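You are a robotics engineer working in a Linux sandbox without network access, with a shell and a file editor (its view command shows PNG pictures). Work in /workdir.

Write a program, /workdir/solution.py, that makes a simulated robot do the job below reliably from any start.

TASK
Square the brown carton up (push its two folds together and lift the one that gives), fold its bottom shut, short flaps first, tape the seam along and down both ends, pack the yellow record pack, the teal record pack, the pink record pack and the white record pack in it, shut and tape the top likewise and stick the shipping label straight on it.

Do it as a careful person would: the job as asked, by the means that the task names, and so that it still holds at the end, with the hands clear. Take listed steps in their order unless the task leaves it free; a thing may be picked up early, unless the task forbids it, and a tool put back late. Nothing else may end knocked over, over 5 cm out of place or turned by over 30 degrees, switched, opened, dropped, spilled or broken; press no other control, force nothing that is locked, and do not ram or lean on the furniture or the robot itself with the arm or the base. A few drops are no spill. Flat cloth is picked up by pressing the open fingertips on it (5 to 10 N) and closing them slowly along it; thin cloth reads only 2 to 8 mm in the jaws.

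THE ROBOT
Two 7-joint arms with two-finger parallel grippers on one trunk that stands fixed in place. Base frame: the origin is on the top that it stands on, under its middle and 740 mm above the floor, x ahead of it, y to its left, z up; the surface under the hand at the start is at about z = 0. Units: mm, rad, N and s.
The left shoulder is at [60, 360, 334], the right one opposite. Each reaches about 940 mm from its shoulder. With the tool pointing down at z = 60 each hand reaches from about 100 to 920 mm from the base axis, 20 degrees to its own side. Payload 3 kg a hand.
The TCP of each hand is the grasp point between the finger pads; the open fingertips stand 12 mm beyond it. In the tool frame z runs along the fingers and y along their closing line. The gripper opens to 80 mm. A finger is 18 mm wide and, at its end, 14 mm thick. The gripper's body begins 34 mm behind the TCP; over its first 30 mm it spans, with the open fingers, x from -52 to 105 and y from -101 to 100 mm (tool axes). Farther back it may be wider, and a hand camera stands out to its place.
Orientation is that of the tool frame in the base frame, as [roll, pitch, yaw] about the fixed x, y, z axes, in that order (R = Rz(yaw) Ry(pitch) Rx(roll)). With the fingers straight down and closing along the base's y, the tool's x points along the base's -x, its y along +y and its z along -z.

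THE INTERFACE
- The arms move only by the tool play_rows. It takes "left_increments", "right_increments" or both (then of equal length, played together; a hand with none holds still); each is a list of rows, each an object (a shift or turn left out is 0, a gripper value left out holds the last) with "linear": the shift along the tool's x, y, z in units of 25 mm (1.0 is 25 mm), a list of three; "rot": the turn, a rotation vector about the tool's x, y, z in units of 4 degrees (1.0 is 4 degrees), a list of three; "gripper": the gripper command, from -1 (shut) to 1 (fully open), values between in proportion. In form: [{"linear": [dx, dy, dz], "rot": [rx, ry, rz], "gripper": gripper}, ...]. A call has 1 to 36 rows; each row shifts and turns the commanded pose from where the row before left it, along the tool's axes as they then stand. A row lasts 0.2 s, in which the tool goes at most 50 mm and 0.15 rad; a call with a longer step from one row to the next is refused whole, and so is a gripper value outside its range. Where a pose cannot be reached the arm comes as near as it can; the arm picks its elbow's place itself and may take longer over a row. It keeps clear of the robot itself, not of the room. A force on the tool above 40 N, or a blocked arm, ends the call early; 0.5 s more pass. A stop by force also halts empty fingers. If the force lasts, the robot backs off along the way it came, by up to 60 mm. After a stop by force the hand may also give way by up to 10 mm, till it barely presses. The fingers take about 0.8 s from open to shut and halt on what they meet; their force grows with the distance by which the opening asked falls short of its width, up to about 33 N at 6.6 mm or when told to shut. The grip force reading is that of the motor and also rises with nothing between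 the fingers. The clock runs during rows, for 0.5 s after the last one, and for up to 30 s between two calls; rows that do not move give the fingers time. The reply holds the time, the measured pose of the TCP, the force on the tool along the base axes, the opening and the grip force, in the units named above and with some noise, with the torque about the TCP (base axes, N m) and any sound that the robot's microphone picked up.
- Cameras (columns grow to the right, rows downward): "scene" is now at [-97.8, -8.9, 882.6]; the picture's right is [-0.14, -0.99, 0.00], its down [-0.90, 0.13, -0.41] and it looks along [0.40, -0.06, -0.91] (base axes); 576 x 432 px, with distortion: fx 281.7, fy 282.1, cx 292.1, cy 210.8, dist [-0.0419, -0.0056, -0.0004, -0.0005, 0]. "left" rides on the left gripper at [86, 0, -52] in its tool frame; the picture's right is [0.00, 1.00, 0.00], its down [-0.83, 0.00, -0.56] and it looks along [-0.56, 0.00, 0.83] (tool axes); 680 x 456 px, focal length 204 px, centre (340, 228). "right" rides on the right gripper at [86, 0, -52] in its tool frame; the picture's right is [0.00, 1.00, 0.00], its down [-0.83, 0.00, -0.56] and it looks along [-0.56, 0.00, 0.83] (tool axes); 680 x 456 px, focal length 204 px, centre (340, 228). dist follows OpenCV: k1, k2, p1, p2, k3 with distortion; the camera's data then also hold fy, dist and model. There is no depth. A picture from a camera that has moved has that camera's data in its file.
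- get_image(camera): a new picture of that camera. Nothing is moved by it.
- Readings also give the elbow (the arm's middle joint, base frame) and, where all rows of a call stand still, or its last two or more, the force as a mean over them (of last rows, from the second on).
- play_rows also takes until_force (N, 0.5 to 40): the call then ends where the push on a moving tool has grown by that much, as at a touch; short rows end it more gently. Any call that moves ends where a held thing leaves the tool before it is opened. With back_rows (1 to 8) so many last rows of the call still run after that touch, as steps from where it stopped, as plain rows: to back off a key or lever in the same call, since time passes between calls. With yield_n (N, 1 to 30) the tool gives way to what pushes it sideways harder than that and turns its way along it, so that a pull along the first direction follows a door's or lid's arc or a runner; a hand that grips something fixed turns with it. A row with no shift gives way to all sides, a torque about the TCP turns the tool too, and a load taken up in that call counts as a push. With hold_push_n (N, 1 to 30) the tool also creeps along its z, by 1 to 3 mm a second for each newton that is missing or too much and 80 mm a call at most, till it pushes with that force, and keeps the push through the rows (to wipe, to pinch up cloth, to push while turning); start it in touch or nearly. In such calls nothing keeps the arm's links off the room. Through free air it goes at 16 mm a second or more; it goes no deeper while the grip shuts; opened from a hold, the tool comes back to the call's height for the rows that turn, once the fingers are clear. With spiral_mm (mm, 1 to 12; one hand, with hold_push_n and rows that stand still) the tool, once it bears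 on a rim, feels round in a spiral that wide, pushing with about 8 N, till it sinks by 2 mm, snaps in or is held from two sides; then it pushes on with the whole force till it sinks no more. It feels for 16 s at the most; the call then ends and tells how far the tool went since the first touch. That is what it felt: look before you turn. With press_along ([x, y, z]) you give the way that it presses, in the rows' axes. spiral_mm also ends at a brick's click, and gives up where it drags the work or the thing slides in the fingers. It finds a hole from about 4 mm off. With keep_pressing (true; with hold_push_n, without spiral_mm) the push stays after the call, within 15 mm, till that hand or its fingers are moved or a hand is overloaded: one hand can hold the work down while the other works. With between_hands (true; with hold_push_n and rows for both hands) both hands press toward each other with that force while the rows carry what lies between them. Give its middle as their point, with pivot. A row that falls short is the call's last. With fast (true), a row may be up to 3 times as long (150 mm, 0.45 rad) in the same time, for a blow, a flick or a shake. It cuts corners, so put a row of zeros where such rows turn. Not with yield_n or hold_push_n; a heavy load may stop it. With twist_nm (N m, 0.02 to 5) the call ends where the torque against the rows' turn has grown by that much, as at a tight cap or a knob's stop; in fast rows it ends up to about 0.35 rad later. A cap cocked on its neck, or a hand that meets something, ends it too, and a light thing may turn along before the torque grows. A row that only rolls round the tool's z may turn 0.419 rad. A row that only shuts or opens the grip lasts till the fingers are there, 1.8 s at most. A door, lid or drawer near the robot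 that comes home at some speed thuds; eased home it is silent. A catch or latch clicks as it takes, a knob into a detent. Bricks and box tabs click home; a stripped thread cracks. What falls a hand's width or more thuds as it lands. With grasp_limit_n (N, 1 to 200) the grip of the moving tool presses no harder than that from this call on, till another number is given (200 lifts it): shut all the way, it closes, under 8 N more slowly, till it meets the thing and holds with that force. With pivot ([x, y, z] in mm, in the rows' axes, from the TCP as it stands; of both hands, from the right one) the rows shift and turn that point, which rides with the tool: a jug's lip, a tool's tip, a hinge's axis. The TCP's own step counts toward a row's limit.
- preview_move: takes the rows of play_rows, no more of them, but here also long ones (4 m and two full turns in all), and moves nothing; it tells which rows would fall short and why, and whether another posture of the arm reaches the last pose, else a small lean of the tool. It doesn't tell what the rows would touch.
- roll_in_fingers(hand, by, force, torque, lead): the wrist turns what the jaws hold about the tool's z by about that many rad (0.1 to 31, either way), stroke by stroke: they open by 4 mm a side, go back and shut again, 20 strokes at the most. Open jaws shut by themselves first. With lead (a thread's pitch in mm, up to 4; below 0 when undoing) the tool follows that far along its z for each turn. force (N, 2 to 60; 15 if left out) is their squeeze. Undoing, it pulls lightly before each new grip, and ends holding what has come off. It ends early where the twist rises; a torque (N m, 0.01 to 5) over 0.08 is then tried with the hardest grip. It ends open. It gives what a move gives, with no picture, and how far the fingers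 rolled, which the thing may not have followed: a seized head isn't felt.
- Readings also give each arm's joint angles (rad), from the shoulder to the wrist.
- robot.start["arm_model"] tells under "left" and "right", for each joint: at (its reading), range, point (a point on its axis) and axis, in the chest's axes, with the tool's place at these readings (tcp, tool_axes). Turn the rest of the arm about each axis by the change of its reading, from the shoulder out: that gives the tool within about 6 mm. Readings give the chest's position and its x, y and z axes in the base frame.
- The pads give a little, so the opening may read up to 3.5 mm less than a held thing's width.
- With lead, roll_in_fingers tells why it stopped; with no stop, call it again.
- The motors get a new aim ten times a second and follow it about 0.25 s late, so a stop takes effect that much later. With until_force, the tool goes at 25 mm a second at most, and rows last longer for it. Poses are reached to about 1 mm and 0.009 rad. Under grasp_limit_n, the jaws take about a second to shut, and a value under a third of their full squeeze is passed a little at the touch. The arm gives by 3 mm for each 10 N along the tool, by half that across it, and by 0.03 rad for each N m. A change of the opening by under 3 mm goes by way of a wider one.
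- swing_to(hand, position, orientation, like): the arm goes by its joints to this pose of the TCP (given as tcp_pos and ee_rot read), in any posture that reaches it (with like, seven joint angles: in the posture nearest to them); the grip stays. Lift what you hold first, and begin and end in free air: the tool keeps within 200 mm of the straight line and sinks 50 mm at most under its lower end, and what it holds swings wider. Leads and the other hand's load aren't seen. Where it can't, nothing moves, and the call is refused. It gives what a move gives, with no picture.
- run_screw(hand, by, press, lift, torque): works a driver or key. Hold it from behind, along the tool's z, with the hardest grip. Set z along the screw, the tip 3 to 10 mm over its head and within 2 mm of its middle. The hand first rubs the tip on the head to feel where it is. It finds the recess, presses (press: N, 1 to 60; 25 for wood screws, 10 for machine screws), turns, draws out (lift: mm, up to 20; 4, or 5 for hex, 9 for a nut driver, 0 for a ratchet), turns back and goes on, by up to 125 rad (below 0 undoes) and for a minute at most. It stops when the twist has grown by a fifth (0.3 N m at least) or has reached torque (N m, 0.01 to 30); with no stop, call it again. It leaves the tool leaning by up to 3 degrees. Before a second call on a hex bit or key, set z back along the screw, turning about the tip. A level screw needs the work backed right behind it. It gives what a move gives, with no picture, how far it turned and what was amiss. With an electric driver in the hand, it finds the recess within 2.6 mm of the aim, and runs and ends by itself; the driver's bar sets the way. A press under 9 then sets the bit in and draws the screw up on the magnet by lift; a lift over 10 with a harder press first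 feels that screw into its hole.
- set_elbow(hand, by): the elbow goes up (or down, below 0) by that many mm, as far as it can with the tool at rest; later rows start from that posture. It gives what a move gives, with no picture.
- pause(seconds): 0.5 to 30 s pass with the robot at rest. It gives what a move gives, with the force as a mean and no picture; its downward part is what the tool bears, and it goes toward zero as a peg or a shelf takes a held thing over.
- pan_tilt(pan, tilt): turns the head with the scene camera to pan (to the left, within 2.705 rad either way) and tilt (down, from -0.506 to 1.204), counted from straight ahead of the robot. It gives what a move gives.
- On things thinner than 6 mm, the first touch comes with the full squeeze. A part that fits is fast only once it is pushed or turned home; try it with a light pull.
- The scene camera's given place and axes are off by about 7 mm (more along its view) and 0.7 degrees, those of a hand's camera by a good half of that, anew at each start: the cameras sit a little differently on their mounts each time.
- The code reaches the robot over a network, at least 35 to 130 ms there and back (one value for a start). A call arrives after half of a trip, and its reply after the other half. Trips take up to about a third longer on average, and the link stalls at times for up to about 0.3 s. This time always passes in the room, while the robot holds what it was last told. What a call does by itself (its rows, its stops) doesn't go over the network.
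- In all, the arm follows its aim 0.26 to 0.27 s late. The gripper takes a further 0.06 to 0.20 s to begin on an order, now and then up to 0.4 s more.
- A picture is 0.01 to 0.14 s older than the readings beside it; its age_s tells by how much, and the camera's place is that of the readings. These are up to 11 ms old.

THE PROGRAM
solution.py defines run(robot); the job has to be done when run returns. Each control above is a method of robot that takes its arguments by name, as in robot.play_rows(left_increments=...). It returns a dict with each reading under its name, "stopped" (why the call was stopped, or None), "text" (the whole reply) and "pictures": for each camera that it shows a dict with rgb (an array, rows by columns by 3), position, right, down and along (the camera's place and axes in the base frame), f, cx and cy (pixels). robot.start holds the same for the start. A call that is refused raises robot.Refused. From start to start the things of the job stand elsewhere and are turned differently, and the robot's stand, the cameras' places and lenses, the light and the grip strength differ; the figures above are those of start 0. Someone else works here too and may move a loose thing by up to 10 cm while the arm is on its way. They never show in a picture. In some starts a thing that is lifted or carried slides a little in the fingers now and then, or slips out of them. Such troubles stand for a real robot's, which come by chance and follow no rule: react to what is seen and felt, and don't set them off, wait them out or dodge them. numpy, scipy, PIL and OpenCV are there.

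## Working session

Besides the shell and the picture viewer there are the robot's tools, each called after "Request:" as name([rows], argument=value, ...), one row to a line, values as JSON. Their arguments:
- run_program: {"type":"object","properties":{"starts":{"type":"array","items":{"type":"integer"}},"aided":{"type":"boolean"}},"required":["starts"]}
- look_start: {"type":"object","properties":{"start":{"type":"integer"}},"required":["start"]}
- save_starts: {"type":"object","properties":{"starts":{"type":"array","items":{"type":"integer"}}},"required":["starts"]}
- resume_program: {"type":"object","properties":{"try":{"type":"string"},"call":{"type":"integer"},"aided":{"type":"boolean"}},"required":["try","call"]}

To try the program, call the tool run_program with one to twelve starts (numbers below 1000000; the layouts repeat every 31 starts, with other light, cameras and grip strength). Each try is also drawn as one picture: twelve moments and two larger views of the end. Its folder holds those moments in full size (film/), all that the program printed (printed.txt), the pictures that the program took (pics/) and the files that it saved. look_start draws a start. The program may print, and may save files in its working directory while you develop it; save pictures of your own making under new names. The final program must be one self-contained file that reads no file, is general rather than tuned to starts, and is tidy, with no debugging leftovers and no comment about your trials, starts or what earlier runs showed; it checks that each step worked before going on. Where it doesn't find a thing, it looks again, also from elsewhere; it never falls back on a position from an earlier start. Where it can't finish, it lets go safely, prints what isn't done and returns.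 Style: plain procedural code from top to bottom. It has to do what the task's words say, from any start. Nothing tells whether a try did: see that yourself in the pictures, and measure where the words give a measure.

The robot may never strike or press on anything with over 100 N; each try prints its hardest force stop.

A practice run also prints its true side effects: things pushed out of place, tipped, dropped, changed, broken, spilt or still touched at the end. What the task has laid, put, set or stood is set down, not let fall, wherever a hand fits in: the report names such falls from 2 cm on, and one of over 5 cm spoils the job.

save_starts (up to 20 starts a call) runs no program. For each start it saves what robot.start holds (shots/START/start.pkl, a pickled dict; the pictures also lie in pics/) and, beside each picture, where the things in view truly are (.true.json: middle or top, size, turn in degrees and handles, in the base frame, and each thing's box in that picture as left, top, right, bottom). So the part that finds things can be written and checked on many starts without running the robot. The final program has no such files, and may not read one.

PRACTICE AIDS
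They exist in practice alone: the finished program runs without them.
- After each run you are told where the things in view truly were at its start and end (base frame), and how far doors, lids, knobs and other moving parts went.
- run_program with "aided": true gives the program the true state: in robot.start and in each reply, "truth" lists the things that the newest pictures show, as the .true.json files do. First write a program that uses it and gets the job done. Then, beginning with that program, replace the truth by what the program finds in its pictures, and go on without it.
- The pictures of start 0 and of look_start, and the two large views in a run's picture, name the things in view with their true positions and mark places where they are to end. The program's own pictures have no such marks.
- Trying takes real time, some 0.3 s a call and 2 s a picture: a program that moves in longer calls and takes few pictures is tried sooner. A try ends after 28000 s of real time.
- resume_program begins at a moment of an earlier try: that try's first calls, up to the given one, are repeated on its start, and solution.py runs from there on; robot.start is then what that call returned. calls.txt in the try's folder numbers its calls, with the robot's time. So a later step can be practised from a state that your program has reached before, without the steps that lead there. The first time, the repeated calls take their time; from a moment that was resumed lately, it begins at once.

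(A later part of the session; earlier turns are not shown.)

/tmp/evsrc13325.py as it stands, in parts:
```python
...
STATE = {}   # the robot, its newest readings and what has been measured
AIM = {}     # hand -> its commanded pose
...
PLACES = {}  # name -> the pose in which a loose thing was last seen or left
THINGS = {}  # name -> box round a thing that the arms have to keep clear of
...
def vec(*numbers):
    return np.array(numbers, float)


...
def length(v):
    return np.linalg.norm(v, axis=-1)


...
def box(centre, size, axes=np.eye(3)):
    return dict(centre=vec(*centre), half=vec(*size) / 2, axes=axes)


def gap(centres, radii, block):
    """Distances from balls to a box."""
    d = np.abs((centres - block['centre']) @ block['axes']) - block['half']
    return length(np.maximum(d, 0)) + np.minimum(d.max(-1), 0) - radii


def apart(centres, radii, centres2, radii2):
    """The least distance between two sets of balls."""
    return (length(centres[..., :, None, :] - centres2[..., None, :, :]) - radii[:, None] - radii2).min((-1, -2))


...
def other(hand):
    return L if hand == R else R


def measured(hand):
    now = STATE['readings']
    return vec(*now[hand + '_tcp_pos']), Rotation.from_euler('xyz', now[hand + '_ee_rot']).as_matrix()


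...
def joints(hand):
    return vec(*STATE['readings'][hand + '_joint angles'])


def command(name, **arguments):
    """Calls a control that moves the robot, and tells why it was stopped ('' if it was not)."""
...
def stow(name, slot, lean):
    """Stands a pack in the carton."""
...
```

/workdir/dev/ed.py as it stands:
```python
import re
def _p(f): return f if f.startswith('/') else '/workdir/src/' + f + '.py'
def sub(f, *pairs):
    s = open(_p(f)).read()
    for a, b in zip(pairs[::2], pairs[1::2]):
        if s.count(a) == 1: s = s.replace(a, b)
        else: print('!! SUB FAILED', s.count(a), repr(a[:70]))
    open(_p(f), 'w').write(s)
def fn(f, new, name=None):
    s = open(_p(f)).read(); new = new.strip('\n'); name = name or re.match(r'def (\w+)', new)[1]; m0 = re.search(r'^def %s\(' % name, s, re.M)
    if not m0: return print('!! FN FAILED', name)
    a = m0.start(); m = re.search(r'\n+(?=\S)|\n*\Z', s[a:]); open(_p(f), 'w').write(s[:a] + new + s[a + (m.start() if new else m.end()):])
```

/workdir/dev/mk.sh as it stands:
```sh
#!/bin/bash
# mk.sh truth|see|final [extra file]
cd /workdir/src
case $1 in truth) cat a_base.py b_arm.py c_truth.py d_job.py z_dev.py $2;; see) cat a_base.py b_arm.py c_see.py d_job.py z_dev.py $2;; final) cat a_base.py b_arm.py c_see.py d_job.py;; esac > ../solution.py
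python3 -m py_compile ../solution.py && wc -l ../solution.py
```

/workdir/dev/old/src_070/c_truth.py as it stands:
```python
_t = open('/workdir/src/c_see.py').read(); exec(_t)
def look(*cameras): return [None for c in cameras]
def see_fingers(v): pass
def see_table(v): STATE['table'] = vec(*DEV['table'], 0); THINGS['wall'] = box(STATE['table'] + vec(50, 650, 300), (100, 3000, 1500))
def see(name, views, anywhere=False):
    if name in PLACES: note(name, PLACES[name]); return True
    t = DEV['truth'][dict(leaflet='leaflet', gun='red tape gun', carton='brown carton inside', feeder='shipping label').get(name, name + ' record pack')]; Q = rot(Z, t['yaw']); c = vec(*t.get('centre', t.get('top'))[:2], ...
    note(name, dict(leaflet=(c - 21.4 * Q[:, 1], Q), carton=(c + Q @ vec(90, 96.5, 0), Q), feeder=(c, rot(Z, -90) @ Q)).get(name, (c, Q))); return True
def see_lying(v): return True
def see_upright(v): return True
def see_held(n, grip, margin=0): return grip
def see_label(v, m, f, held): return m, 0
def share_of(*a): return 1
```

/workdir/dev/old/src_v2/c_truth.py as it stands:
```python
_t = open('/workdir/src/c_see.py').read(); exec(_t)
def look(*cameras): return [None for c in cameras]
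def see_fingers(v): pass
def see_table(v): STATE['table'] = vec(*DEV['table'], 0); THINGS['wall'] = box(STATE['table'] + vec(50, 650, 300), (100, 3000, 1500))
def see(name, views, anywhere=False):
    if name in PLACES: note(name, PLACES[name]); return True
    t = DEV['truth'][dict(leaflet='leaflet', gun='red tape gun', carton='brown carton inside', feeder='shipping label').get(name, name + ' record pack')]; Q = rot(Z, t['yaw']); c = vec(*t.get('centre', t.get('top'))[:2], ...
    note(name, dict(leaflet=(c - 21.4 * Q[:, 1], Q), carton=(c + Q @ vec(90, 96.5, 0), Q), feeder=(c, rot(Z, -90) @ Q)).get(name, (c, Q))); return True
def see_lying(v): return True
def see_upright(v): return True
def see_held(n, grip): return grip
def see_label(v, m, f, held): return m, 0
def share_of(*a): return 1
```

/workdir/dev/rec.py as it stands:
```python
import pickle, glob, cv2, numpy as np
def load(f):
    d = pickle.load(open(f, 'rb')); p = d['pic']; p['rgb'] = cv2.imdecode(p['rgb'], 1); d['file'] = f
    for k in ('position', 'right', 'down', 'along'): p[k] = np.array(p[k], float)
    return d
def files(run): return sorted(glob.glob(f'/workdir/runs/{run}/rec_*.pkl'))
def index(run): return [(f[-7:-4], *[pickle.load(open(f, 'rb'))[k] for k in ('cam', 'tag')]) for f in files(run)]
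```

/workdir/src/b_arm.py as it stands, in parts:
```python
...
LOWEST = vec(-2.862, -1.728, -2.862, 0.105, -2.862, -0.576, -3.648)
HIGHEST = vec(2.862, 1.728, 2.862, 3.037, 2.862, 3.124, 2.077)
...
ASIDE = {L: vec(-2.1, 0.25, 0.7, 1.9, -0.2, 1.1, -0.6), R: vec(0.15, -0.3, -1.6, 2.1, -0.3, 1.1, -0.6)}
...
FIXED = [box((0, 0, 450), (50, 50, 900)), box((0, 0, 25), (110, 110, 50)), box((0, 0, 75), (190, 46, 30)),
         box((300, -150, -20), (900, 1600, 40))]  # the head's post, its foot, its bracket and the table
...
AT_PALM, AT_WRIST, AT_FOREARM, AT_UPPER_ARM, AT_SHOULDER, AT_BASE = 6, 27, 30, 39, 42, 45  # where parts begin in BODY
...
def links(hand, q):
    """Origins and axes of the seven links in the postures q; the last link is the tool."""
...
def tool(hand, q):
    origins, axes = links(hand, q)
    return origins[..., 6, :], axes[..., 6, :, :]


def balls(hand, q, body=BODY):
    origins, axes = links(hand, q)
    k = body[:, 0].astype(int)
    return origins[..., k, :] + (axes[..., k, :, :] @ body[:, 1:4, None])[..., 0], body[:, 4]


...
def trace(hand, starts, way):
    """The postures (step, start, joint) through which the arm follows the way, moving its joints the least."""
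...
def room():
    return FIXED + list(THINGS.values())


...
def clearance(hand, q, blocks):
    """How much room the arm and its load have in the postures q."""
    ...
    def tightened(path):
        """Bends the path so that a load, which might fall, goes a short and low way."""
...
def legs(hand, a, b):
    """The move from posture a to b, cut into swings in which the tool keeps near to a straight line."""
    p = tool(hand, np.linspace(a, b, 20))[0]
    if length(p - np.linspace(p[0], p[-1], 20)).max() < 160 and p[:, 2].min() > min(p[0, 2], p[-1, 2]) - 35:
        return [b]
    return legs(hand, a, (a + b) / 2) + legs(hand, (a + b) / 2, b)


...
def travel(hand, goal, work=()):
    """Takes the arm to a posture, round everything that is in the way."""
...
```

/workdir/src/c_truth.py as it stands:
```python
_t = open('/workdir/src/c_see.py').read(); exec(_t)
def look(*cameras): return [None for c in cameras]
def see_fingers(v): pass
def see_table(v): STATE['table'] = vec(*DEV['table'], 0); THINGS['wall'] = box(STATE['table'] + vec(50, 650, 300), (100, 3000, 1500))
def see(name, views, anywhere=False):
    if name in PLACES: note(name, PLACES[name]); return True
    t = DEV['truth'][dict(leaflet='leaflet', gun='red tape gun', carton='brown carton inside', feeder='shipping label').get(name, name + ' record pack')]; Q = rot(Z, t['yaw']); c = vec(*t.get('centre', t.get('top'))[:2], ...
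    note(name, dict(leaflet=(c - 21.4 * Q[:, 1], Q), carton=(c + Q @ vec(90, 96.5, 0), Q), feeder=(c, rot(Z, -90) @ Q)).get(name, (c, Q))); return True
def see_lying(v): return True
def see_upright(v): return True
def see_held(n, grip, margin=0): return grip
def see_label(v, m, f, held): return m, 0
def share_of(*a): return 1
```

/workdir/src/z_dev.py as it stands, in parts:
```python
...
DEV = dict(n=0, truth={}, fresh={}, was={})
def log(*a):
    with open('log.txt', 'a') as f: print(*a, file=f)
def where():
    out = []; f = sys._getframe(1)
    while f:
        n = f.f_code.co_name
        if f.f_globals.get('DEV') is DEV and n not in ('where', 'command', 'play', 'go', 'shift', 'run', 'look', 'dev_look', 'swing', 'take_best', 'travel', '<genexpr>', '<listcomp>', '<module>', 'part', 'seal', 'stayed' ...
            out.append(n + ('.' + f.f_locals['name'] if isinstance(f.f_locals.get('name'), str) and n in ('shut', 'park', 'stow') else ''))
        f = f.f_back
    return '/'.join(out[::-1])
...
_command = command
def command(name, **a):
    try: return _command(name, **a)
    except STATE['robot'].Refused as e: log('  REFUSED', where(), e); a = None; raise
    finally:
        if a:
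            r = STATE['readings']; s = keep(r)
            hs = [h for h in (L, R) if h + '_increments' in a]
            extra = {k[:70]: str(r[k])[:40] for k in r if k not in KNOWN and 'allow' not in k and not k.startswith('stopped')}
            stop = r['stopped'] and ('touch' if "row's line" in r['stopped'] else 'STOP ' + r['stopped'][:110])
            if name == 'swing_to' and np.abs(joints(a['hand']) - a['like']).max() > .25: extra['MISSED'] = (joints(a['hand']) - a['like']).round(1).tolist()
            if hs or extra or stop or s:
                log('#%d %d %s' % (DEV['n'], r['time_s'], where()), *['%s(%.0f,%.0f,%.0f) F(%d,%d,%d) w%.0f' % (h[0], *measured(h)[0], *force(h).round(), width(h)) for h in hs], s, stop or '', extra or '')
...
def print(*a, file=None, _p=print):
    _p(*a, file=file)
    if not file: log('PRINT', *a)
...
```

```bash
cd /workdir/dev; sed -n '/def restore_rec/,/^def [a-z]*(/p' ev.py | head -14; cat > /tmp/t.py <<'E'
import sys; sys.path.insert(0,'/workdir/dev')
from ev import *
np.set_printoptions(precision=2,suppress=True)
r=pickle.load(open('/workdir/runs/070_start74/rec_297.pkl','rb'))
for d,k in ((STATE,'state'),(THINGS,'things'),(PLACES,'places'),(AIM,'aim')): d.update(r[k])
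STATE['readings']=r['r']
G=stow.__globals__
def sw(h,q,blocks,halvings=2):
    print('like',q,tool(h,q)[0],clearance(h,np.linspace(joints(h),q,8),blocks))
    a=q+vec(0.7,-0.9,-0.8,0.2,0.3,0.4,-0.2); print('actual',a,tool(h,a)[0],'wrist',links(h,a)[0][4],'elbow',links(h,a)[0][3])
    c,rr=balls(h,a)
    print({n:round(gap(c,rr,b).min()) for n,b in [*enumerate(FIXED),*THINGS.items()]}); raise SystemExit
G['swing']=sw
stow('pink',-71,-8)
E
OMP_NUM_THREADS=1 python /tmp/t.py; grep -h "leant on" ../runs/06[67]*/log.txt ../runs/070*/log.txt -H | grep left | cut -c9-200
```

```text
def restore_rec(f):
    r = rec.load(f)
    for d, k in ((STATE, 'state'), (THINGS, 'things'), (PLACES, 'places'), (MOUNTS, 'mounts'), (LOAD, 'load'), (AIM, 'aim')): d.clear(); d.update(r[k])
    STATE['readings'] = r['r']; return r, prepared(r['cam'], r['pic'])
def tagged(pattern, tag):
like [-1.94  0.87  2.28  1.79  0.31  1.15 -0.39] [ 523.12 -354.23  750.09] [ 21.    80.87 134.21  94.45  64.51  47.22  45.22  60.78]
actual [-1.24 -0.03  1.48  1.99  0.61  1.55 -0.59] [ 501.57 -129.08  377.46] wrist [ 511.4  -241.98  571.76] elbow [ 137.19 -331.91  650.09]
{0: 214, 1: 243, 2: 275, 3: -28, 'wall': -10, 'leaflet': 82, 'feeder': 131, 'white': 457, 'pink': 417, 'gun': 154}
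066_start46/log.txt:#421 946 stick_label/take_label l(312,-475,76) F(-1,0,0) w46  STOP stopped in row 4 (left hand): the arm was blocked (arm near the robot's body); the commanded pose is now 
067_start69/log.txt:#144 306 stand_up/carry l(320,290,210) F(2,7,-1) w80 r(324,50,211) F(-2,-7,2) w80   {'the left upper arm leant on something, up to 6 N': ''}
067_start69/log.txt:#145 309 stand_up/carry l(269,173,214) F(-4,11,1) w80 r(290,-71,212) F(4,-10,-2) w80   {'the left upper arm leant on something, up to 11 N': ''}
```

```bash
cd /workdir/dev
python - <<'E'
from ed import *
sub('z_dev', '''def command(name, **a):
    try: return _command(name, **a)
    except STATE['robot'].Refused as e: log('  REFUSED', where(), e); a = None; raise
    finally:
''', '''def command(name, **a):
    sw = name == 'swing_to' and [where(), a['hand'], joints(a['hand']).tolist(), np.round(a['like'], 3).tolist(), joints(other(a['hand'])).tolist(), STATE['readings']['time_s'] + time.process_time() - DEV.get('cpu', 0)]
    try: return _command(name, **a)
    except STATE['robot'].Refused as e: log('  REFUSED', where(), e); a = None; raise
    finally:
        DEV['cpu'] = time.process_time()
        if sw:
            with open('swings.txt', 'a') as f: f.write(repr(sw + [STATE['readings']['time_s'], a and joints(sw[1]).tolist()]) + '\\n')
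''')
E
cat > /tmp/exp.py <<'E'

def run(robot):
    STATE.update(robot=robot, readings=robot.start); AIM.update({hand: measured(hand) for hand in (L, R)})
    rng=np.random.default_rng(int(abs(robot.start['pictures']['scene']['rgb'].sum())))
    unknown = [box((400, -200, 100), (600, 1400, 200)), box((600, -200, 135), (300, 1400, 270)), box((690,0,500),(100,3000,2000))]
    travel(L, ASIDE[L], unknown)
    def sw(h,q):
        pose=tool(h,q)
        try: command('swing_to', hand=h, position=pose[0].tolist(), like=q.tolist(), orientation=Rotation.from_matrix(pose[1]).as_euler('xyz').tolist())
        except robot.Refused: pass
        AIM[h]=measured(h)
    with suppress(Trouble):
        travel(R, vec(-1.21,0.22,2.32,2.21,-0.33,1.13,-0.31), unknown)
        a,b=joints(R),vec(-1.94,0.87,2.28,1.79,0.31,1.15,-0.39)
        for s in (.25,.5,.75,1): sw(R,a+(b-a)*s)
    n=0
    for k in range(20000):
        q=np.clip(joints(R)*.8+.2*ASIDE[R]+rng.normal(0,rng.uniform(.2,.9),7),LOWEST+.03,HIGHEST-.03); Q=np.linspace(joints(R),q,14)
        c,r=balls(R,Q[1:]); d=np.min([gap(c[:,:39],r[:39],b).min(1) for b in unknown],0)
        if d[-1]<110 or d.min()<min(110,d[0]) or clearance(R,Q[1:],room()).min()<0 or len(legs(R,Q[0],q))>1: continue
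        sw(R,q); n+=1
        if n>90: break
E
./mk.sh see /tmp/exp.py
```

```text
2013 ../solution.py
```

Request:
run_program(starts=[25,26,27], aided=true)

```text
start 25: the program ran to its end; ended at 211 s after 99 calls; force stops 0; side effects: none; picture: runs/072_start25/film.png
truly, at the start (base frame, mm): yellow record pack middle [139.0, 155.0, 92.0], turned -88.0 degrees; brown carton inside top [117.0, -90.0, 94.0], turned -90.0 degrees; teal record pack middle [219.0, 159.0, 92.0], turned -91.0 degrees; pink record pack middle [299.0, 155.0, 92.0], turned -90.0 degrees; white record pack middle [379.0, 159.0, 92.0], turned -92.0 degrees; shipping label middle [324.0, -470.0, 75.0], turned -90.0 degrees; leaflet middle [540.0, -180.0, 133.0], turned -90.0 degrees; brown carton back top flap middle [363.0, -270.0, 12.0], turned to 0.0 degrees (shut 90.0, open 0.0); brown carton front top flap middle [363.0, -90.0, 2.0], turned to 0.0 degrees (shut 90.0, open 0.0); brown carton left top flap middle [359.0, -75.0, 9.0], turned to 0.0 degrees (shut 90.0, open 0.0); label feeder middle [350.0, -470.0, 38.0], turned -90.0 degrees; brown carton back wall middle [214.0, -270.0, 12.0], turned to 178.0 degrees (shut 90.0, open 0.0)
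truly, at the end (base frame, mm): yellow record pack middle [139.0, 155.0, 92.0], turned -88.0 degrees; brown carton inside top [117.0, -90.0, 94.0], turned -90.0 degrees; teal record pack middle [219.0, 159.0, 92.0], turned -91.0 degrees; pink record pack middle [299.0, 155.0, 92.0], turned -90.0 degrees; white record pack middle [379.0, 159.0, 92.0], turned -92.0 degrees; shipping label middle [324.0, -470.0, 75.0], turned -90.0 degrees
truly, parts that move: brown carton back top flap turns from 90 (shut) to 0 (open) degrees: 0 at the start, 0 to 0 on the way, 0 at the end; brown carton front top flap turns from 90 (shut) to 0 (open) degrees: 0 at the start, 0 to 0 on the way, 0 at the end; brown carton left top flap turns from 90 (shut) to 0 (open) degrees: 0 at the start, 0 to 0 on the way, 0 at the end; brown carton back wall turns from 90 (shut) to 0 (open) degrees: 178 at the start, 178 to 178 on the way, 178 at the end; brown carton left wall turns from 90 (shut) to 0 (open) degrees: 2 at the start, 2 to 2 on the way, 2 at the end; brown carton left bottom flap turns from 90 (shut) to 0 (open) degrees: 0 at the start, 0 to 0 on the way, 0 at the end; brown carton front bottom flap turns from 90 (shut) to 0 (open) degrees: 0 at the start, 0 to 0 on the way, 0 at the end; brown carton back bottom flap turns from 90 (shut) to 0 (open) degrees: 0 at the start, 0 to 0 on the way, 0 at the end

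start 26: the program ran to its end; ended at 204 s after 99 calls; force stops 0; side effects: none; picture: runs/072_start26/film.png
truly, at the start (base frame, mm): yellow record pack middle [139.0, 155.0, 92.0], turned -88.0 degrees; brown carton inside top [117.0, -90.0, 94.0], turned -90.0 degrees; teal record pack middle [219.0, 159.0, 92.0], turned -91.0 degrees; pink record pack middle [299.0, 155.0, 92.0], turned -90.0 degrees; white record pack middle [379.0, 159.0, 92.0], turned -92.0 degrees; shipping label middle [324.0, -470.0, 75.0], turned -90.0 degrees; leaflet middle [540.0, -180.0, 133.0], turned -90.0 degrees; brown carton back top flap middle [363.0, -270.0, 12.0], turned to 0.0 degrees (shut 90.0, open 0.0); brown carton front top flap middle [363.0, -90.0, 2.0], turned to 0.0 degrees (shut 90.0, open 0.0); brown carton left top flap middle [359.0, -75.0, 9.0], turned to 0.0 degrees (shut 90.0, open 0.0)
truly, at the end (base frame, mm): yellow record pack middle [139.0, 155.0, 92.0], turned -88.0 degrees; brown carton inside top [117.0, -90.0, 94.0], turned -90.0 degrees; teal record pack middle [219.0, 159.0, 92.0], turned -91.0 degrees; pink record pack middle [299.0, 155.0, 92.0], turned -90.0 degrees; white record pack middle [379.0, 159.0, 92.0], turned -92.0 degrees; shipping label middle [324.0, -470.0, 75.0], turned -90.0 degrees
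truly, parts that move: brown carton back top flap turns from 90 (shut) to 0 (open) degrees: 0 at the start, 0 to 0 on the way, 0 at the end; brown carton front top flap turns from 90 (shut) to 0 (open) degrees: 0 at the start, 0 to 0 on the way, 0 at the end; brown carton left top flap turns from 90 (shut) to 0 (open) degrees: 0 at the start, 0 to 0 on the way, 0 at the end; brown carton left wall turns from 90 (shut) to 0 (open) degrees: 2 at the start, 2 to 2 on the way, 2 at the end; brown carton left bottom flap turns from 90 (shut) to 0 (open) degrees: 0 at the start, 0 to 0 on the way, 0 at the end; brown carton front bottom flap turns from 90 (shut) to 0 (open) degrees: 0 at the start, 0 to 0 on the way, 0 at the end; brown carton back bottom flap turns from 90 (shut) to 0 (open) degrees: 0 at the start, 0 to 0 on the way, 0 at the end; brown carton back wall turns from 90 (shut) to 0 (open) degrees: 178 at the start, 178 to 178 on the way, 178 at the end

start 27: the program ran to its end; ended at 208 s after 99 calls; force stops 0; side effects: none; picture: runs/072_start27/film.png
truly, at the start (base frame, mm): yellow record pack middle [139.0, 155.0, 92.0], turned -88.0 degrees; brown carton inside top [117.0, -90.0, 94.0], turned -90.0 degrees; teal record pack middle [219.0, 159.0, 92.0], turned -91.0 degrees; pink record pack middle [299.0, 155.0, 92.0], turned -90.0 degrees; white record pack middle [379.0, 159.0, 92.0], turned -92.0 degrees; shipping label middle [324.0, -470.0, 75.0], turned -90.0 degrees; leaflet middle [540.0, -180.0, 133.0], turned -90.0 degrees
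truly, at the end (base frame, mm): yellow record pack middle [139.0, 155.0, 92.0], turned -88.0 degrees; brown carton inside top [117.0, -90.0, 94.0], turned -90.0 degrees; teal record pack middle [219.0, 159.0, 92.0], turned -91.0 degrees; pink record pack middle [299.0, 155.0, 92.0], turned -90.0 degrees; white record pack middle [379.0, 159.0, 92.0], turned -92.0 degrees; shipping label middle [324.0, -470.0, 75.0], turned -90.0 degrees
truly, parts that move: brown carton left top flap turns from 90 (shut) to 0 (open) degrees: 0 at the start, 0 to 0 on the way, 0 at the end; brown carton front top flap turns from 90 (shut) to 0 (open) degrees: 0 at the start, 0 to 0 on the way, 0 at the end; brown carton back top flap turns from 90 (shut) to 0 (open) degrees: 0 at the start, 0 to 0 on the way, 0 at the end; brown carton left wall turns from 90 (shut) to 0 (open) degrees: 2 at the start, 2 to 2 on the way, 2 at the end; brown carton left bottom flap turns from 90 (shut) to 0 (open) degrees: 0 at the start, 0 to 0 on the way, 0 at the end; brown carton front bottom flap turns from 90 (shut) to 0 (open) degrees: 0 at the start, 0 to 0 on the way, 0 at the end; brown carton back bottom flap turns from 90 (shut) to 0 (open) degrees: 0 at the start, 0 to 0 on the way, 0 at the end; brown carton back wall turns from 90 (shut) to 0 (open) degrees: 178 at the start, 178 to 178 on the way, 178 at the end
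```

```bash
cd /workdir/dev; cat > sw.py <<'E'
"""sw.py PATTERN [thr]: swings that were refused, missed or slow"""
from ev import *
np.set_printoptions(precision=1,suppress=True)
def table(pat):
    out=[]
    for f in sorted(glob.glob('/workdir/runs/%s/swings.txt'%pat)):
        for l in open(f):
            w,h,a,b,o,t0,t1,e=eval(l); a,b=vec(*a),vec(*b); Q=np.linspace(a,b,20); c,r=balls(h,Q)
            own=apart(c[:,:AT_FOREARM],r[:AT_FOREARM],c[:,AT_UPPER_ARM:],r[AT_UPPER_ARM:]); p=tool(h,Q)[0]
            out.append(dict(run=f.split('/')[-2][9:],w=w,h=h,a=a,b=b,o=vec(*o),e=e and vec(*e),t=t1-t0,miss=9 if e is None else np.abs(e-b).max(),own=own.min(),mate=apart(c,r,*balls(other(h),vec(*o))).min(),post=min(gap(c,r,k).min() for k in FIXED[:3]),lim=np.minimum(b-LOWEST,HIGHEST-b).min(),dev=length(p-np.linspace(p[0],p[-1],20)).max(),big=np.abs(b-a).max(),path=length(np.diff(p,axis=0)).sum()))
    return out
def line(s): print(s['run'],s['w'][-14:],s['h'][0],s['a'],s['b'],'miss%.2f t%.1f big%.1f own%d mate%d post%d lim%.2f dev%d'%tuple(s[k] for k in 'miss t big own mate post lim dev'.split()))
if __name__=='__main__':
    T=table(sys.argv[1]); m=np.array([s['miss'] for s in T]); print(len(T),np.histogram(m,[0,.02,.05,.1,.2,.3,.6,8,10])[0])
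    for s in T:
        if s['miss']>float((sys.argv+[.25])[2]): line(s)
E
OMP_NUM_THREADS=1 python sw.py '072*' | sed 's/  */ /g' | head -40; OMP_NUM_THREADS=1 python - <<'E'
import sys; sys.path.insert(0,'/workdir/dev')
from sw import *
T=table('072*')
for s in T[2:8]: line(s)
G=[s for s in T if s['miss']<9]
A=np.array([[1,s['big'],s['path']/1000] for s in G]); t=np.array([s['t'] for s in G]); k=np.linalg.lstsq(A,t,rcond=None)[0]; res=t-A@k; print(k,np.sort(res)[-8:],res.std())
E
```

```text
297 [94 87 50 17 8 11 14 16]
25 sw r [-1.9 0.9 2.3 1.8 0.3 1.1 -0.4] [-1.2 1.2 2.5 1.2 0.3 1.9 0.3] miss0.53 t2.1 big0.7 own367 mate550 post243 lim0.32 dev64
25 sw r [-1.6 0.8 2.2 1.2 0.8 2.1 -0. ] [-2.4 1.1 1.2 1.3 1.9 2.3 1.5] miss9.00 t-0.0 big1.6 own345 mate525 post228 lim0.50 dev153
25 sw r [-1. 0.2 -1.8 1. 0.2 3.1 0.6] [-0.7 0.9 -1.6 1.3 -0.1 2.9 0.5] miss0.42 t1.6 big0.7 own216 mate528 post233 lim0.18 dev35
25 sw r [ 0.3 -1.4 -0.7 2.8 -0.2 1.6 0.2] [ 0.3 -1.5 -0.7 2.4 -0.9 1.5 -0.2] miss0.75 t2.2 big0.7 own58 mate511 post213 lim0.19 dev26
25 sw r [-0.4 -1. -0.5 2.5 -0.2 1.1 -0.8] [-1.3 -1.7 -1.9 2.9 0.6 0.8 -2. ] miss9.00 t-0.0 big1.4 own72 mate323 post33 lim0.03 dev97
25 sw r [-0.1 -0.5 -0.8 2. -0.6 1.1 -0.6] [ 0.2 -1.4 -1.1 1.8 -1. 1.4 -0.5] miss0.32 t1.7 big0.8 own341 mate509 post211 lim0.34 dev71
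25 sw r [ 0.1 -1.1 -1.2 1.9 -0.7 1.2 -0.6] [ 0.4 -1.5 -1.1 1.6 -0.5 2.1 -0.8] miss0.31 t2.8 big1.0 own315 mate509 post211 lim0.25 dev14
25 sw r [-0. 0.8 -2.8 2.4 -1.9 1.1 -1. ] [-0.1 1.2 -2.8 2.3 -1.5 1.2 -1. ] miss2.73 t7.3 big0.4 own222 mate510 post212 lim0.03 dev15
25 sw r [-1.6 -1. -0.1 2.4 -2.4 2.3 -1.3] [-1.9 -1.4 0.8 2.4 -2. 1.7 -0.9] miss9.00 t-0.0 big0.9 own196 mate364 post31 lim0.37 dev50
25 sw r [-1.4 -0.4 -0.6 1.9 -1.3 -0.3 -0.5] [-0.9 -1.5 -0.8 2.4 -1.2 -0.3 -1.2] miss9.00 t-0.0 big1.1 own202 mate374 post69 lim0.24 dev53
25 sw r [-1.1 -0.5 -0.9 2.5 0.8 0.4 -0.2] [-0.7 -0.3 -2.1 3. 1. 0.4 -0. ] miss9.00 t-0.0 big1.2 own64 mate509 post171 lim0.05 dev78
25 sw r [-0.6 0. -2.1 1.5 1.5 0.7 -1.2] [-1.2 -0.1 -2.8 2.4 2.2 2.4 -1.2] miss9.00 t-0.0 big1.7 own278 mate277 post93 lim0.03 dev136
25 sw r [-0.1 0.3 -1.2 1.8 0.2 0.4 -1.5] [-0.3 0.7 -1.7 2.2 0.3 -0.5 -0.6] miss2.69 t4.8 big1.0 own298 mate510 post212 lim0.03 dev77
25 sw r [-1.9 -0.2 0.2 2. -2.3 0.6 1.4] [-2.8 -0.6 0.7 1.8 -2.3 0. 1.5] miss0.52 t2.2 big0.8 own322 mate513 post214 lim0.10 dev58
25 sw r [ 0.4 -0.1 -2. 1.3 -1.7 1.1 0.5] [ 0.3 -0. -2.8 1. -1.4 1.7 0.2] miss0.31 t2.6 big0.8 own374 mate512 post214 lim0.08 dev88
26 sw r [-1.9 0.9 2.3 1.8 0.3 1.1 -0.4] [-2.4 1.2 2. 1. 0.4 2. -0.2] miss0.98 t3.7 big0.8 own354 mate523 post225 lim0.43 dev103
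26 sw r [-1.4 -0.3 -2. 2.3 0.7 2.4 -1.2] [-1.4 -0.3 -2.5 2.1 -0.7 2.3 -0.3] miss9.00 t-0.0 big1.4 own101 mate220 post14 lim0.32 dev45
26 sw r [ 0.1 -0.4 -1.3 1.2 0.5 1.1 -2.6] [-0.7 -0.8 -1.2 1.4 0. 0.5 -2. ] miss0.54 t3.0 big0.8 own387 mate495 post173 lim0.93 dev95
26 sw r [-0.2 -0.6 -1.5 1.8 -0.7 0.5 -0.8] [ 0.1 -1.7 -0.7 1.8 -0.8 1.4 -0.7] miss1.48 t2.7 big1.1 own357 mate510 post211 lim0.03 dev95
26 sw r [ 1.3 -1.2 -0.4 2.6 1. 1.2 -1.3] [ 1.7 -1.5 -0.5 2.3 0.6 1. -1.9] miss0.69 t2.1 big0.6 own225 mate419 post106 lim0.19 dev26
26 sw r [ 1.4 -0.7 0.2 1.6 -0.5 1.3 -0.6] [ 1.5 -1. 0.7 1.1 -0.8 1.2 -1.3] miss1.23 t2.9 big0.8 own377 mate485 post14 lim0.73 dev61
26 sw r [ 2. -0.3 1.5 1.1 -2.1 1.8 -1.3] [ 1.8 -0.8 1. 1.5 -1.6 1.7 -1.7] miss0.25 t1.7 big0.5 own366 mate555 post243 lim0.93 dev36
26 sw r [ 1.6 -0.3 0.9 2. -1.2 1.4 -1.1] [ 0.5 0.1 1.8 2. -2.6 2.2 -0.1] miss9.00 t-0.0 big1.3 own305 mate259 post53 lim0.28 dev49
26 sw r [ 1.6 -0.3 0.9 2. -1.2 1.4 -1.1] [ 1.5 -0. 0.7 2.4 -1.2 1.3 -1.2] miss9.00 t-0.0 big0.4 own207 mate181 post48 lim0.66 dev32
26 sw r [ 1.8 -0.3 0.6 2. -1. 0.9 -0.3] [ 1.8 -0.1 0.3 1.9 -0.9 0.7 -0.4] miss9.00 t-0.0 big0.4 own315 mate235 post82 lim1.06 dev9
26 sw r [ 1.6 -1. 0.8 2.5 -0.3 1. 0.2] [ 1.8 -0.4 0.4 1.5 -0.8 1.6 0.2] miss9.00 t-0.0 big1.1 own198 mate399 post32 lim1.07 dev60
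26 sw r [ 1.6 -1. 0.8 2.5 -0.3 1. 0.2] [ 1.7 -1.2 1.2 2.9 -1.2 0.7 -0.3] miss9.00 t-0.0 big0.9 own21 mate399 post128 lim0.12 dev14
26 sw r [ 1.6 -1. 0.8 2.5 -0.3 1. 0.2] [ 1.5 -1.5 0.4 2.3 -0.6 0.9 0. ] miss0.80 t2.3 big0.5 own198 mate399 post102 lim0.21 dev46
26 sw r [ 1.3 -1. 0.2 1.7 -0.3 1.3 0.2] [ 1.2 -1.2 -0.1 1.1 -0.3 1.5 -0.5] miss0.40 t2.1 big0.7 own373 mate548 post101 lim0.49 dev54
26 sw r [ 2.3 -1. -0.2 1. -0.8 1.9 -0.6] [ 2.4 -1.4 -0.6 2.1 -0.9 1.4 -0.8] miss0.65 t2.7 big1.0 own324 mate474 post229 lim0.36 dev51
26 sw r [ 1.1 -0.2 -0.4 1.9 1.5 2.3 -2.5] [-0. -0.9 -0.3 1.7 1.2 2. -3. ] miss0.60 t3.8 big1.2 own318 mate338 post144 lim0.64 dev71
26 sw r [-0.3 -0.7 -0.1 1.4 0.5 1.8 -1.7] [ 0.2 -0.9 -1. 1.5 0.2 1.4 -1.7] miss0.27 t2.4 big0.9 own377 mate510 post191 lim0.82 dev57
26 sw r [-0.3 -0.9 -0.5 1.9 0.4 2. -0.9] [ 0.2 -1.7 -0.5 1. 0.1 2.8 -0.1] miss1.13 t2.4 big0.9 own266 mate510 post211 lim0.03 dev138
26 sw r [-0.2 -1.1 -1.4 0.9 0.2 2.9 -1.2] [-0.6 -1.7 -2.7 1.1 0.8 2.7 -0.3] miss9.00 t-0.0 big1.2 own231 mate447 post153 lim0.03 dev69
26 sw r [-0.2 -1.1 -1.4 0.9 0.2 2.9 -1.2] [-1. -0.9 -1.6 1.2 0.8 3.1 -1.4] miss9.00 t-0.0 big0.8 own225 mate423 post114 lim0.03 dev23
27 sw r [-1.9 0.9 2.3 1.8 0.3 1.1 -0.4] [-1.9 1.4 2.6 1.6 0.4 -0.1 -0.5] miss1.40 t3.8 big1.2 own366 mate551 post243 lim0.29 dev104
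27 sw r [-0.5 -0.8 -2.2 1.9 0.8 1.8 -0.1] [-1.1 -0.9 -2.7 2.3 1.1 1.1 1.1] miss9.00 t-0.0 big1.2 own247 mate307 post4 lim0.14 dev81
27 sw r [-0.8 -0.9 -1.4 1. -0.5 1.4 -0.8] [-0.5 -1.1 -1.3 1.4 -0.9 1.5 -1. ] miss0.30 t1.5 big0.4 own376 mate462 post141 lim0.65 dev21
27 sw r [ 1.4 -1. 0.3 2.6 0.2 2.6 -2.5] [ 0.8 -1.7 0.7 1.6 -0.8 2.4 -1.1] miss0.87 t3.7 big1.3 own42 mate389 post29 lim0.03 dev115
25  r [ 0.1 -0.4  0.1  2.4  0.1  1.1  0.2] [-0.5 -0.1  1.2  1.9 -0.1  1.1 -0. ] miss0.06 t2.5 big1.1 own257 mate394 post168 lim1.11 dev22
25  r [-0.5 -0.1  1.2  1.9 -0.1  1.1 -0. ] [-1.2  0.2  2.3  2.2 -0.3  1.1 -0.3] miss0.02 t2.6 big1.1 own295 mate248 post116 lim0.54 dev42
25 sw r [-1.2  0.2  2.3  2.2 -0.3  1.1 -0.3] [-1.4  0.4  2.3  2.1 -0.2  1.1 -0.3] miss0.08 t1.2 big0.2 own294 mate248 post117 lim0.57 dev5
25 sw r [-1.3  0.4  2.2  2.1 -0.2  1.1 -0.3] [-1.6  0.5  2.3  2.  -0.   1.1 -0.3] miss0.06 t1.2 big0.3 own317 mate359 post212 lim0.57 dev6
25 sw r [-1.5  0.6  2.3  2.  -0.1  1.1 -0.3] [-1.8  0.7  2.3  1.9  0.1  1.1 -0.4] miss0.05 t1.3 big0.2 own346 mate506 post243 lim0.58 dev7
25 sw r [-1.7  0.7  2.3  1.9  0.1  1.1 -0.3] [-1.9  0.9  2.3  1.8  0.3  1.1 -0.4] miss0.04 t1.3 big0.2 own365 mate548 post243 lim0.58 dev8
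[1.1 1.2 0.5] [0.9 0.9 1.1 1.2 1.3 1.5 2.3 5.6] 0.49735897874589946
```

```bash
cd /workdir/dev; OMP_NUM_THREADS=1 python - <<'E' | sed 's/  */ /g'
import sys; sys.path.insert(0,'/workdir/dev')
from sw import *
T=[s for s in table('072*') if s['h']==R]
for s in T:
    m=trace(R,s['a'],[tool(R,s['a']),tool(R,s['b'])])[-1,0]; s['mn']=length(m-s['b']); s['m']=m
    s['d']=length(s['e']-s['b']) if s['miss']<9 else 9
for s in T:
    if .35<s['miss']<9: print('d%.1f mn%.1f e-m%.1f'%(s['d'],s['mn'],length(s['e']-s['m'])),s['b'],s['e'],'elb z',*[int(links(R,s[k])[0][3][2]) for k in 'abe'],'tcpz',int(tool(R,s['b'])[0][2]))
G=[s for s in T if s['miss']<9]
ez=np.array([links(R,s['b'])[0][3][2] for s in G]); m=np.array([s['miss'] for s in G]); big=np.array([s['big'] for s in G]); tz=np.array([tool(R,s['b'])[0][2] for s in G])
for name,v,edges in (('elbow z',ez,(0,400,480,560,620,700)),('big',big,(0,.4,.7,1,1.4,3)),('tcp z',tz,(0,400,550,700,850,1400))):
    print(name,[(a,int(((v>a)&(v<=b)).sum()),round(float(np.median(m[(v>a)&(v<=b)])),2),round(float((m[(v>a)&(v<=b)]>.3).mean()),2)) for a,b in zip(edges,edges[1:])])
E
```

```text
d0.9 mn0.6 e-m0.3 [-1.2 1.2 2.5 1.2 0.3 1.9 0.3] [-1.6 0.8 2.2 1.2 0.8 2.1 -0. ] elb z 572 522 583 tcpz 882
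d0.5 mn0.2 e-m0.4 [-0.7 0.9 -1.6 1.3 -0.1 2.9 0.5] [-0.7 0.7 -1.5 1.3 0.1 2.9 0.9] elb z 647 533 568 tcpz 568
d1.4 mn0.1 e-m1.3 [ 0.3 -1.5 -0.7 2.4 -0.9 1.5 -0.2] [-0.4 -1. -0.5 2.5 -0.2 1.1 -0.8] elb z 452 406 562 tcpz 530
d4.2 mn0.2 e-m4.2 [-0.1 1.2 -2.8 2.3 -1.5 1.2 -1. ] [-1.6 -1. -0.1 2.4 -2.4 2.3 -1.3] elb z 604 516 567 tcpz 854
d4.4 mn0.4 e-m4.6 [-0.3 0.7 -1.7 2.2 0.3 -0.5 -0.6] [-1.9 -0.2 0.2 2. -2.3 0.6 1.4] elb z 630 571 658 tcpz 601
d0.8 mn1.2 e-m0.4 [-2.8 -0.6 0.7 1.8 -2.3 0. 1.5] [-2.2 -0.5 0.4 1.9 -2.2 0.3 1. ] elb z 658 626 650 tcpz 789
d1.5 mn0.4 e-m1.8 [-2.4 1.2 2. 1. 0.4 2. -0.2] [-2.4 0.6 1. 1. 1.2 2.3 -0.5] elb z 573 493 573 tcpz 746
d0.7 mn0.5 e-m0.2 [-0.7 -0.8 -1.2 1.4 0. 0.5 -2. ] [-0.8 -0.6 -1.3 1.3 0.5 0.6 -2.3] elb z 637 576 613 tcpz 857
d2.3 mn1.1 e-m1.3 [ 0.1 -1.7 -0.7 1.8 -0.8 1.4 -0.7] [-0.8 -0.6 -1.1 1.8 0.7 1.3 -1.6] elb z 605 355 623 tcpz 644
d1.2 mn0.4 e-m0.8 [ 1.7 -1.5 -0.5 2.3 0.6 1. -1.9] [ 1. -1.1 -0.6 2.2 1.2 1.5 -2.2] elb z 524 416 537 tcpz 803
d1.8 mn0.1 e-m1.9 [ 1.5 -1. 0.7 1.1 -0.8 1.2 -1.3] [ 2. -0.3 1.5 1.1 -2.1 1.8 -1.3] elb z 626 555 635 tcpz 1045
d1.3 mn0.2 e-m1.1 [ 1.5 -1.5 0.4 2.3 -0.6 0.9 0. ] [ 2.3 -1.2 0.4 2.3 -1.3 1.5 0.4] elb z 546 427 529 tcpz 810
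d0.6 mn0.3 e-m0.2 [ 1.2 -1.2 -0.1 1.1 -0.3 1.5 -0.5] [ 1.5 -1.2 0.2 1. -0.7 1.6 -0.4] elb z 578 515 520 tcpz 1010
d1.1 mn0.3 e-m1.4 [ 2.4 -1.4 -0.6 2.1 -0.9 1.4 -0.8] [ 1.7 -1. -0.5 2.1 -0.2 1.1 -1.3] elb z 567 465 565 tcpz 681
d0.8 mn0.8 e-m1.6 [-0. -0.9 -0.3 1.7 1.2 2. -3. ] [-0.6 -0.8 -0.2 1.7 1.6 2.4 -3.1] elb z 658 597 618 tcpz 877
d1.6 mn1.1 e-m0.5 [ 0.2 -1.7 -0.5 1. 0.1 2.8 -0.1] [-0.2 -1.1 -1.4 0.9 0.2 2.9 -1.2] elb z 589 366 479 tcpz 563
d1.8 mn0.2 e-m1.7 [-1.9 1.4 2.6 1.6 0.4 -0.1 -0.5] [-2.4 0.9 2.2 1.5 1.8 0.5 -1.1] elb z 572 462 574 tcpz 957
d1.6 mn3.9 e-m4.2 [ 0.8 -1.7 0.7 1.6 -0.8 2.4 -1.1] [ 1.2 -0.8 1.4 1.4 -1.1 3.1 -0.4] elb z 575 355 556 tcpz 681
d0.8 mn0.3 e-m1.1 [ 0.3 -1. -1. 1.5 -1.3 1.8 -0.6] [ 0. -0.6 -1.3 1.5 -0.8 1.5 -0.8] elb z 639 540 611 tcpz 587
d3.4 mn0.1 e-m3.4 [ 0.2 1.1 -2.3 2.4 -1. 2. -1.5] [-1.4 -0.6 -0.1 2.3 -1.2 3. -0.9] elb z 644 526 645 tcpz 648
d0.7 mn0.2 e-m0.9 [-0.5 -1.2 -0.7 2.3 0.6 2.1 -0.4] [-0.9 -1. -0.5 2.3 0.6 2.4 -0.8] elb z 598 499 572 tcpz 600
elbow z [(0, 13, 0.02, 0.31), (400, 11, 0.32, 0.55), (480, 37, 0.02, 0.27), (560, 81, 0.03, 0.04), (620, 133, 0.03, 0.02)]
big [(0, 31, 0.04, 0.0), (0.4, 105, 0.03, 0.07), (0.7, 76, 0.04, 0.17), (1, 50, 0.03, 0.1), (1.4, 13, 0.04, 0.0)]
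tcp z [(0, 78, 0.02, 0.0), (400, 64, 0.03, 0.06), (550, 49, 0.04, 0.18), (700, 40, 0.04, 0.1), (850, 40, 0.06, 0.2)]
```

```bash
cd /workdir/dev
grep -h -o "[a-z_./]* *{'MISSED.*" ../runs/06[67]*/log.txt ../runs/070*/log.txt | python -c "
import sys,re,collections
D=collections.defaultdict(list)
for l in sys.stdin: D[l.split()[0]].append(max(abs(float(x)) for x in re.findall(r'-?\d\.\d',l)))
for k,v in D.items(): print(k,sorted(v))"
python - <<'E'
s=open('/tmp/exp.py').read()
a=s.index('    with suppress'); b=s.index('    n=0')
s=s[:a]+s[b:]
s=s.replace('''        sw(R,q); n+=1
        if n>90: break''','''        if links(R,q)[0][3][2]>560 or np.minimum(q-LOWEST,HIGHEST-q).min()<.1 or gap(c,r,FIXED[0]).min()<110: continue
        for p in np.linspace(Q[0],q,int(np.abs(q-Q[0]).max()/.4)+2)[1:]: sw(R,p); n+=1
        if n>220: break''').replace('20000','60000')
open('/tmp/exp.py','w').write(s)
E
./mk.sh see /tmp/exp.py
```

```text
stick_label/take_label/hop [0.3, 0.4, 0.4, 0.4, 0.4, 0.4, 0.4, 0.5, 2.4]
park.teal/take_pack/hop [0.5]
put_gun_back/hop [0.7, 0.9, 1.1]
stick_label/hop_both [0.6, 0.7, 0.7]
square/hop_both [0.3, 0.3, 0.3, 0.3, 0.3, 0.3, 0.4, 0.5, 0.6]
tape [0.4, 0.4]
put_gun_aside/lay_gun/hop [0.6, 0.6, 0.6, 1.2]
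splay/hop_both [0.5]
park.pink/take_pack/hop [0.3, 0.8]
put_gun_back/lay_gun/hop [0.6, 0.8, 0.9]
park.yellow/take_pack/hop [0.5]
splay [0.3]
stow.yellow/take_pack/hop [1.9]
retreat [0.3, 0.3, 1.9]
lay_label/hop_both [0.4]
turn_over/carry/hop_both [0.3]
2010 ../solution.py
```

Request:
run_program(starts=[25], aided=true)

```text
start 25: the program ran to its end; ended at 341 s after 225 calls; force stops 3, the hardest at 40 N; side effects: none; picture: runs/073_start25/film.png
truly, at the start (base frame, mm): yellow record pack middle [139.0, 155.0, 92.0], turned -88.0 degrees; brown carton inside top [117.0, -90.0, 94.0], turned -90.0 degrees; teal record pack middle [219.0, 159.0, 92.0], turned -91.0 degrees; pink record pack middle [299.0, 155.0, 92.0], turned -90.0 degrees; white record pack middle [379.0, 159.0, 92.0], turned -92.0 degrees; shipping label middle [324.0, -470.0, 75.0], turned -90.0 degrees; leaflet middle [540.0, -180.0, 133.0], turned -90.0 degrees; brown carton back top flap middle [363.0, -270.0, 12.0], turned to 0.0 degrees (shut 90.0, open 0.0); brown carton front top flap middle [363.0, -90.0, 2.0], turned to 0.0 degrees (shut 90.0, open 0.0); brown carton left top flap middle [359.0, -75.0, 9.0], turned to 0.0 degrees (shut 90.0, open 0.0); label feeder middle [350.0, -470.0, 38.0], turned -90.0 degrees; brown carton back wall middle [214.0, -270.0, 12.0], turned to 178.0 degrees (shut 90.0, open 0.0)
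truly, at the end (base frame, mm): yellow record pack middle [139.0, 155.0, 92.0], turned -88.0 degrees; brown carton inside top [117.0, -90.0, 94.0], turned -90.0 degrees; teal record pack middle [219.0, 159.0, 92.0], turned -91.0 degrees; pink record pack middle [299.0, 155.0, 92.0], turned -90.0 degrees; white record pack middle [379.0, 159.0, 92.0], turned -92.0 degrees; shipping label middle [324.0, -470.0, 75.0], turned -90.0 degrees
truly, parts that move: brown carton back top flap turns from 90 (shut) to 0 (open) degrees: 0 at the start, 0 to 0 on the way, 0 at the end; brown carton front top flap turns from 90 (shut) to 0 (open) degrees: 0 at the start, 0 to 0 on the way, 0 at the end; brown carton left top flap turns from 90 (shut) to 0 (open) degrees: 0 at the start, 0 to 0 on the way, 0 at the end; brown carton back wall turns from 90 (shut) to 0 (open) degrees: 178 at the start, 178 to 178 on the way, 178 at the end; brown carton back bottom flap turns from 90 (shut) to 0 (open) degrees: 0 at the start, 0 to 0 on the way, 0 at the end; brown carton left wall turns from 90 (shut) to 0 (open) degrees: 2 at the start, 2 to 2 on the way, 2 at the end; brown carton front bottom flap turns from 90 (shut) to 0 (open) degrees: 0 at the start, 0 to 0 on the way, 0 at the end
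```

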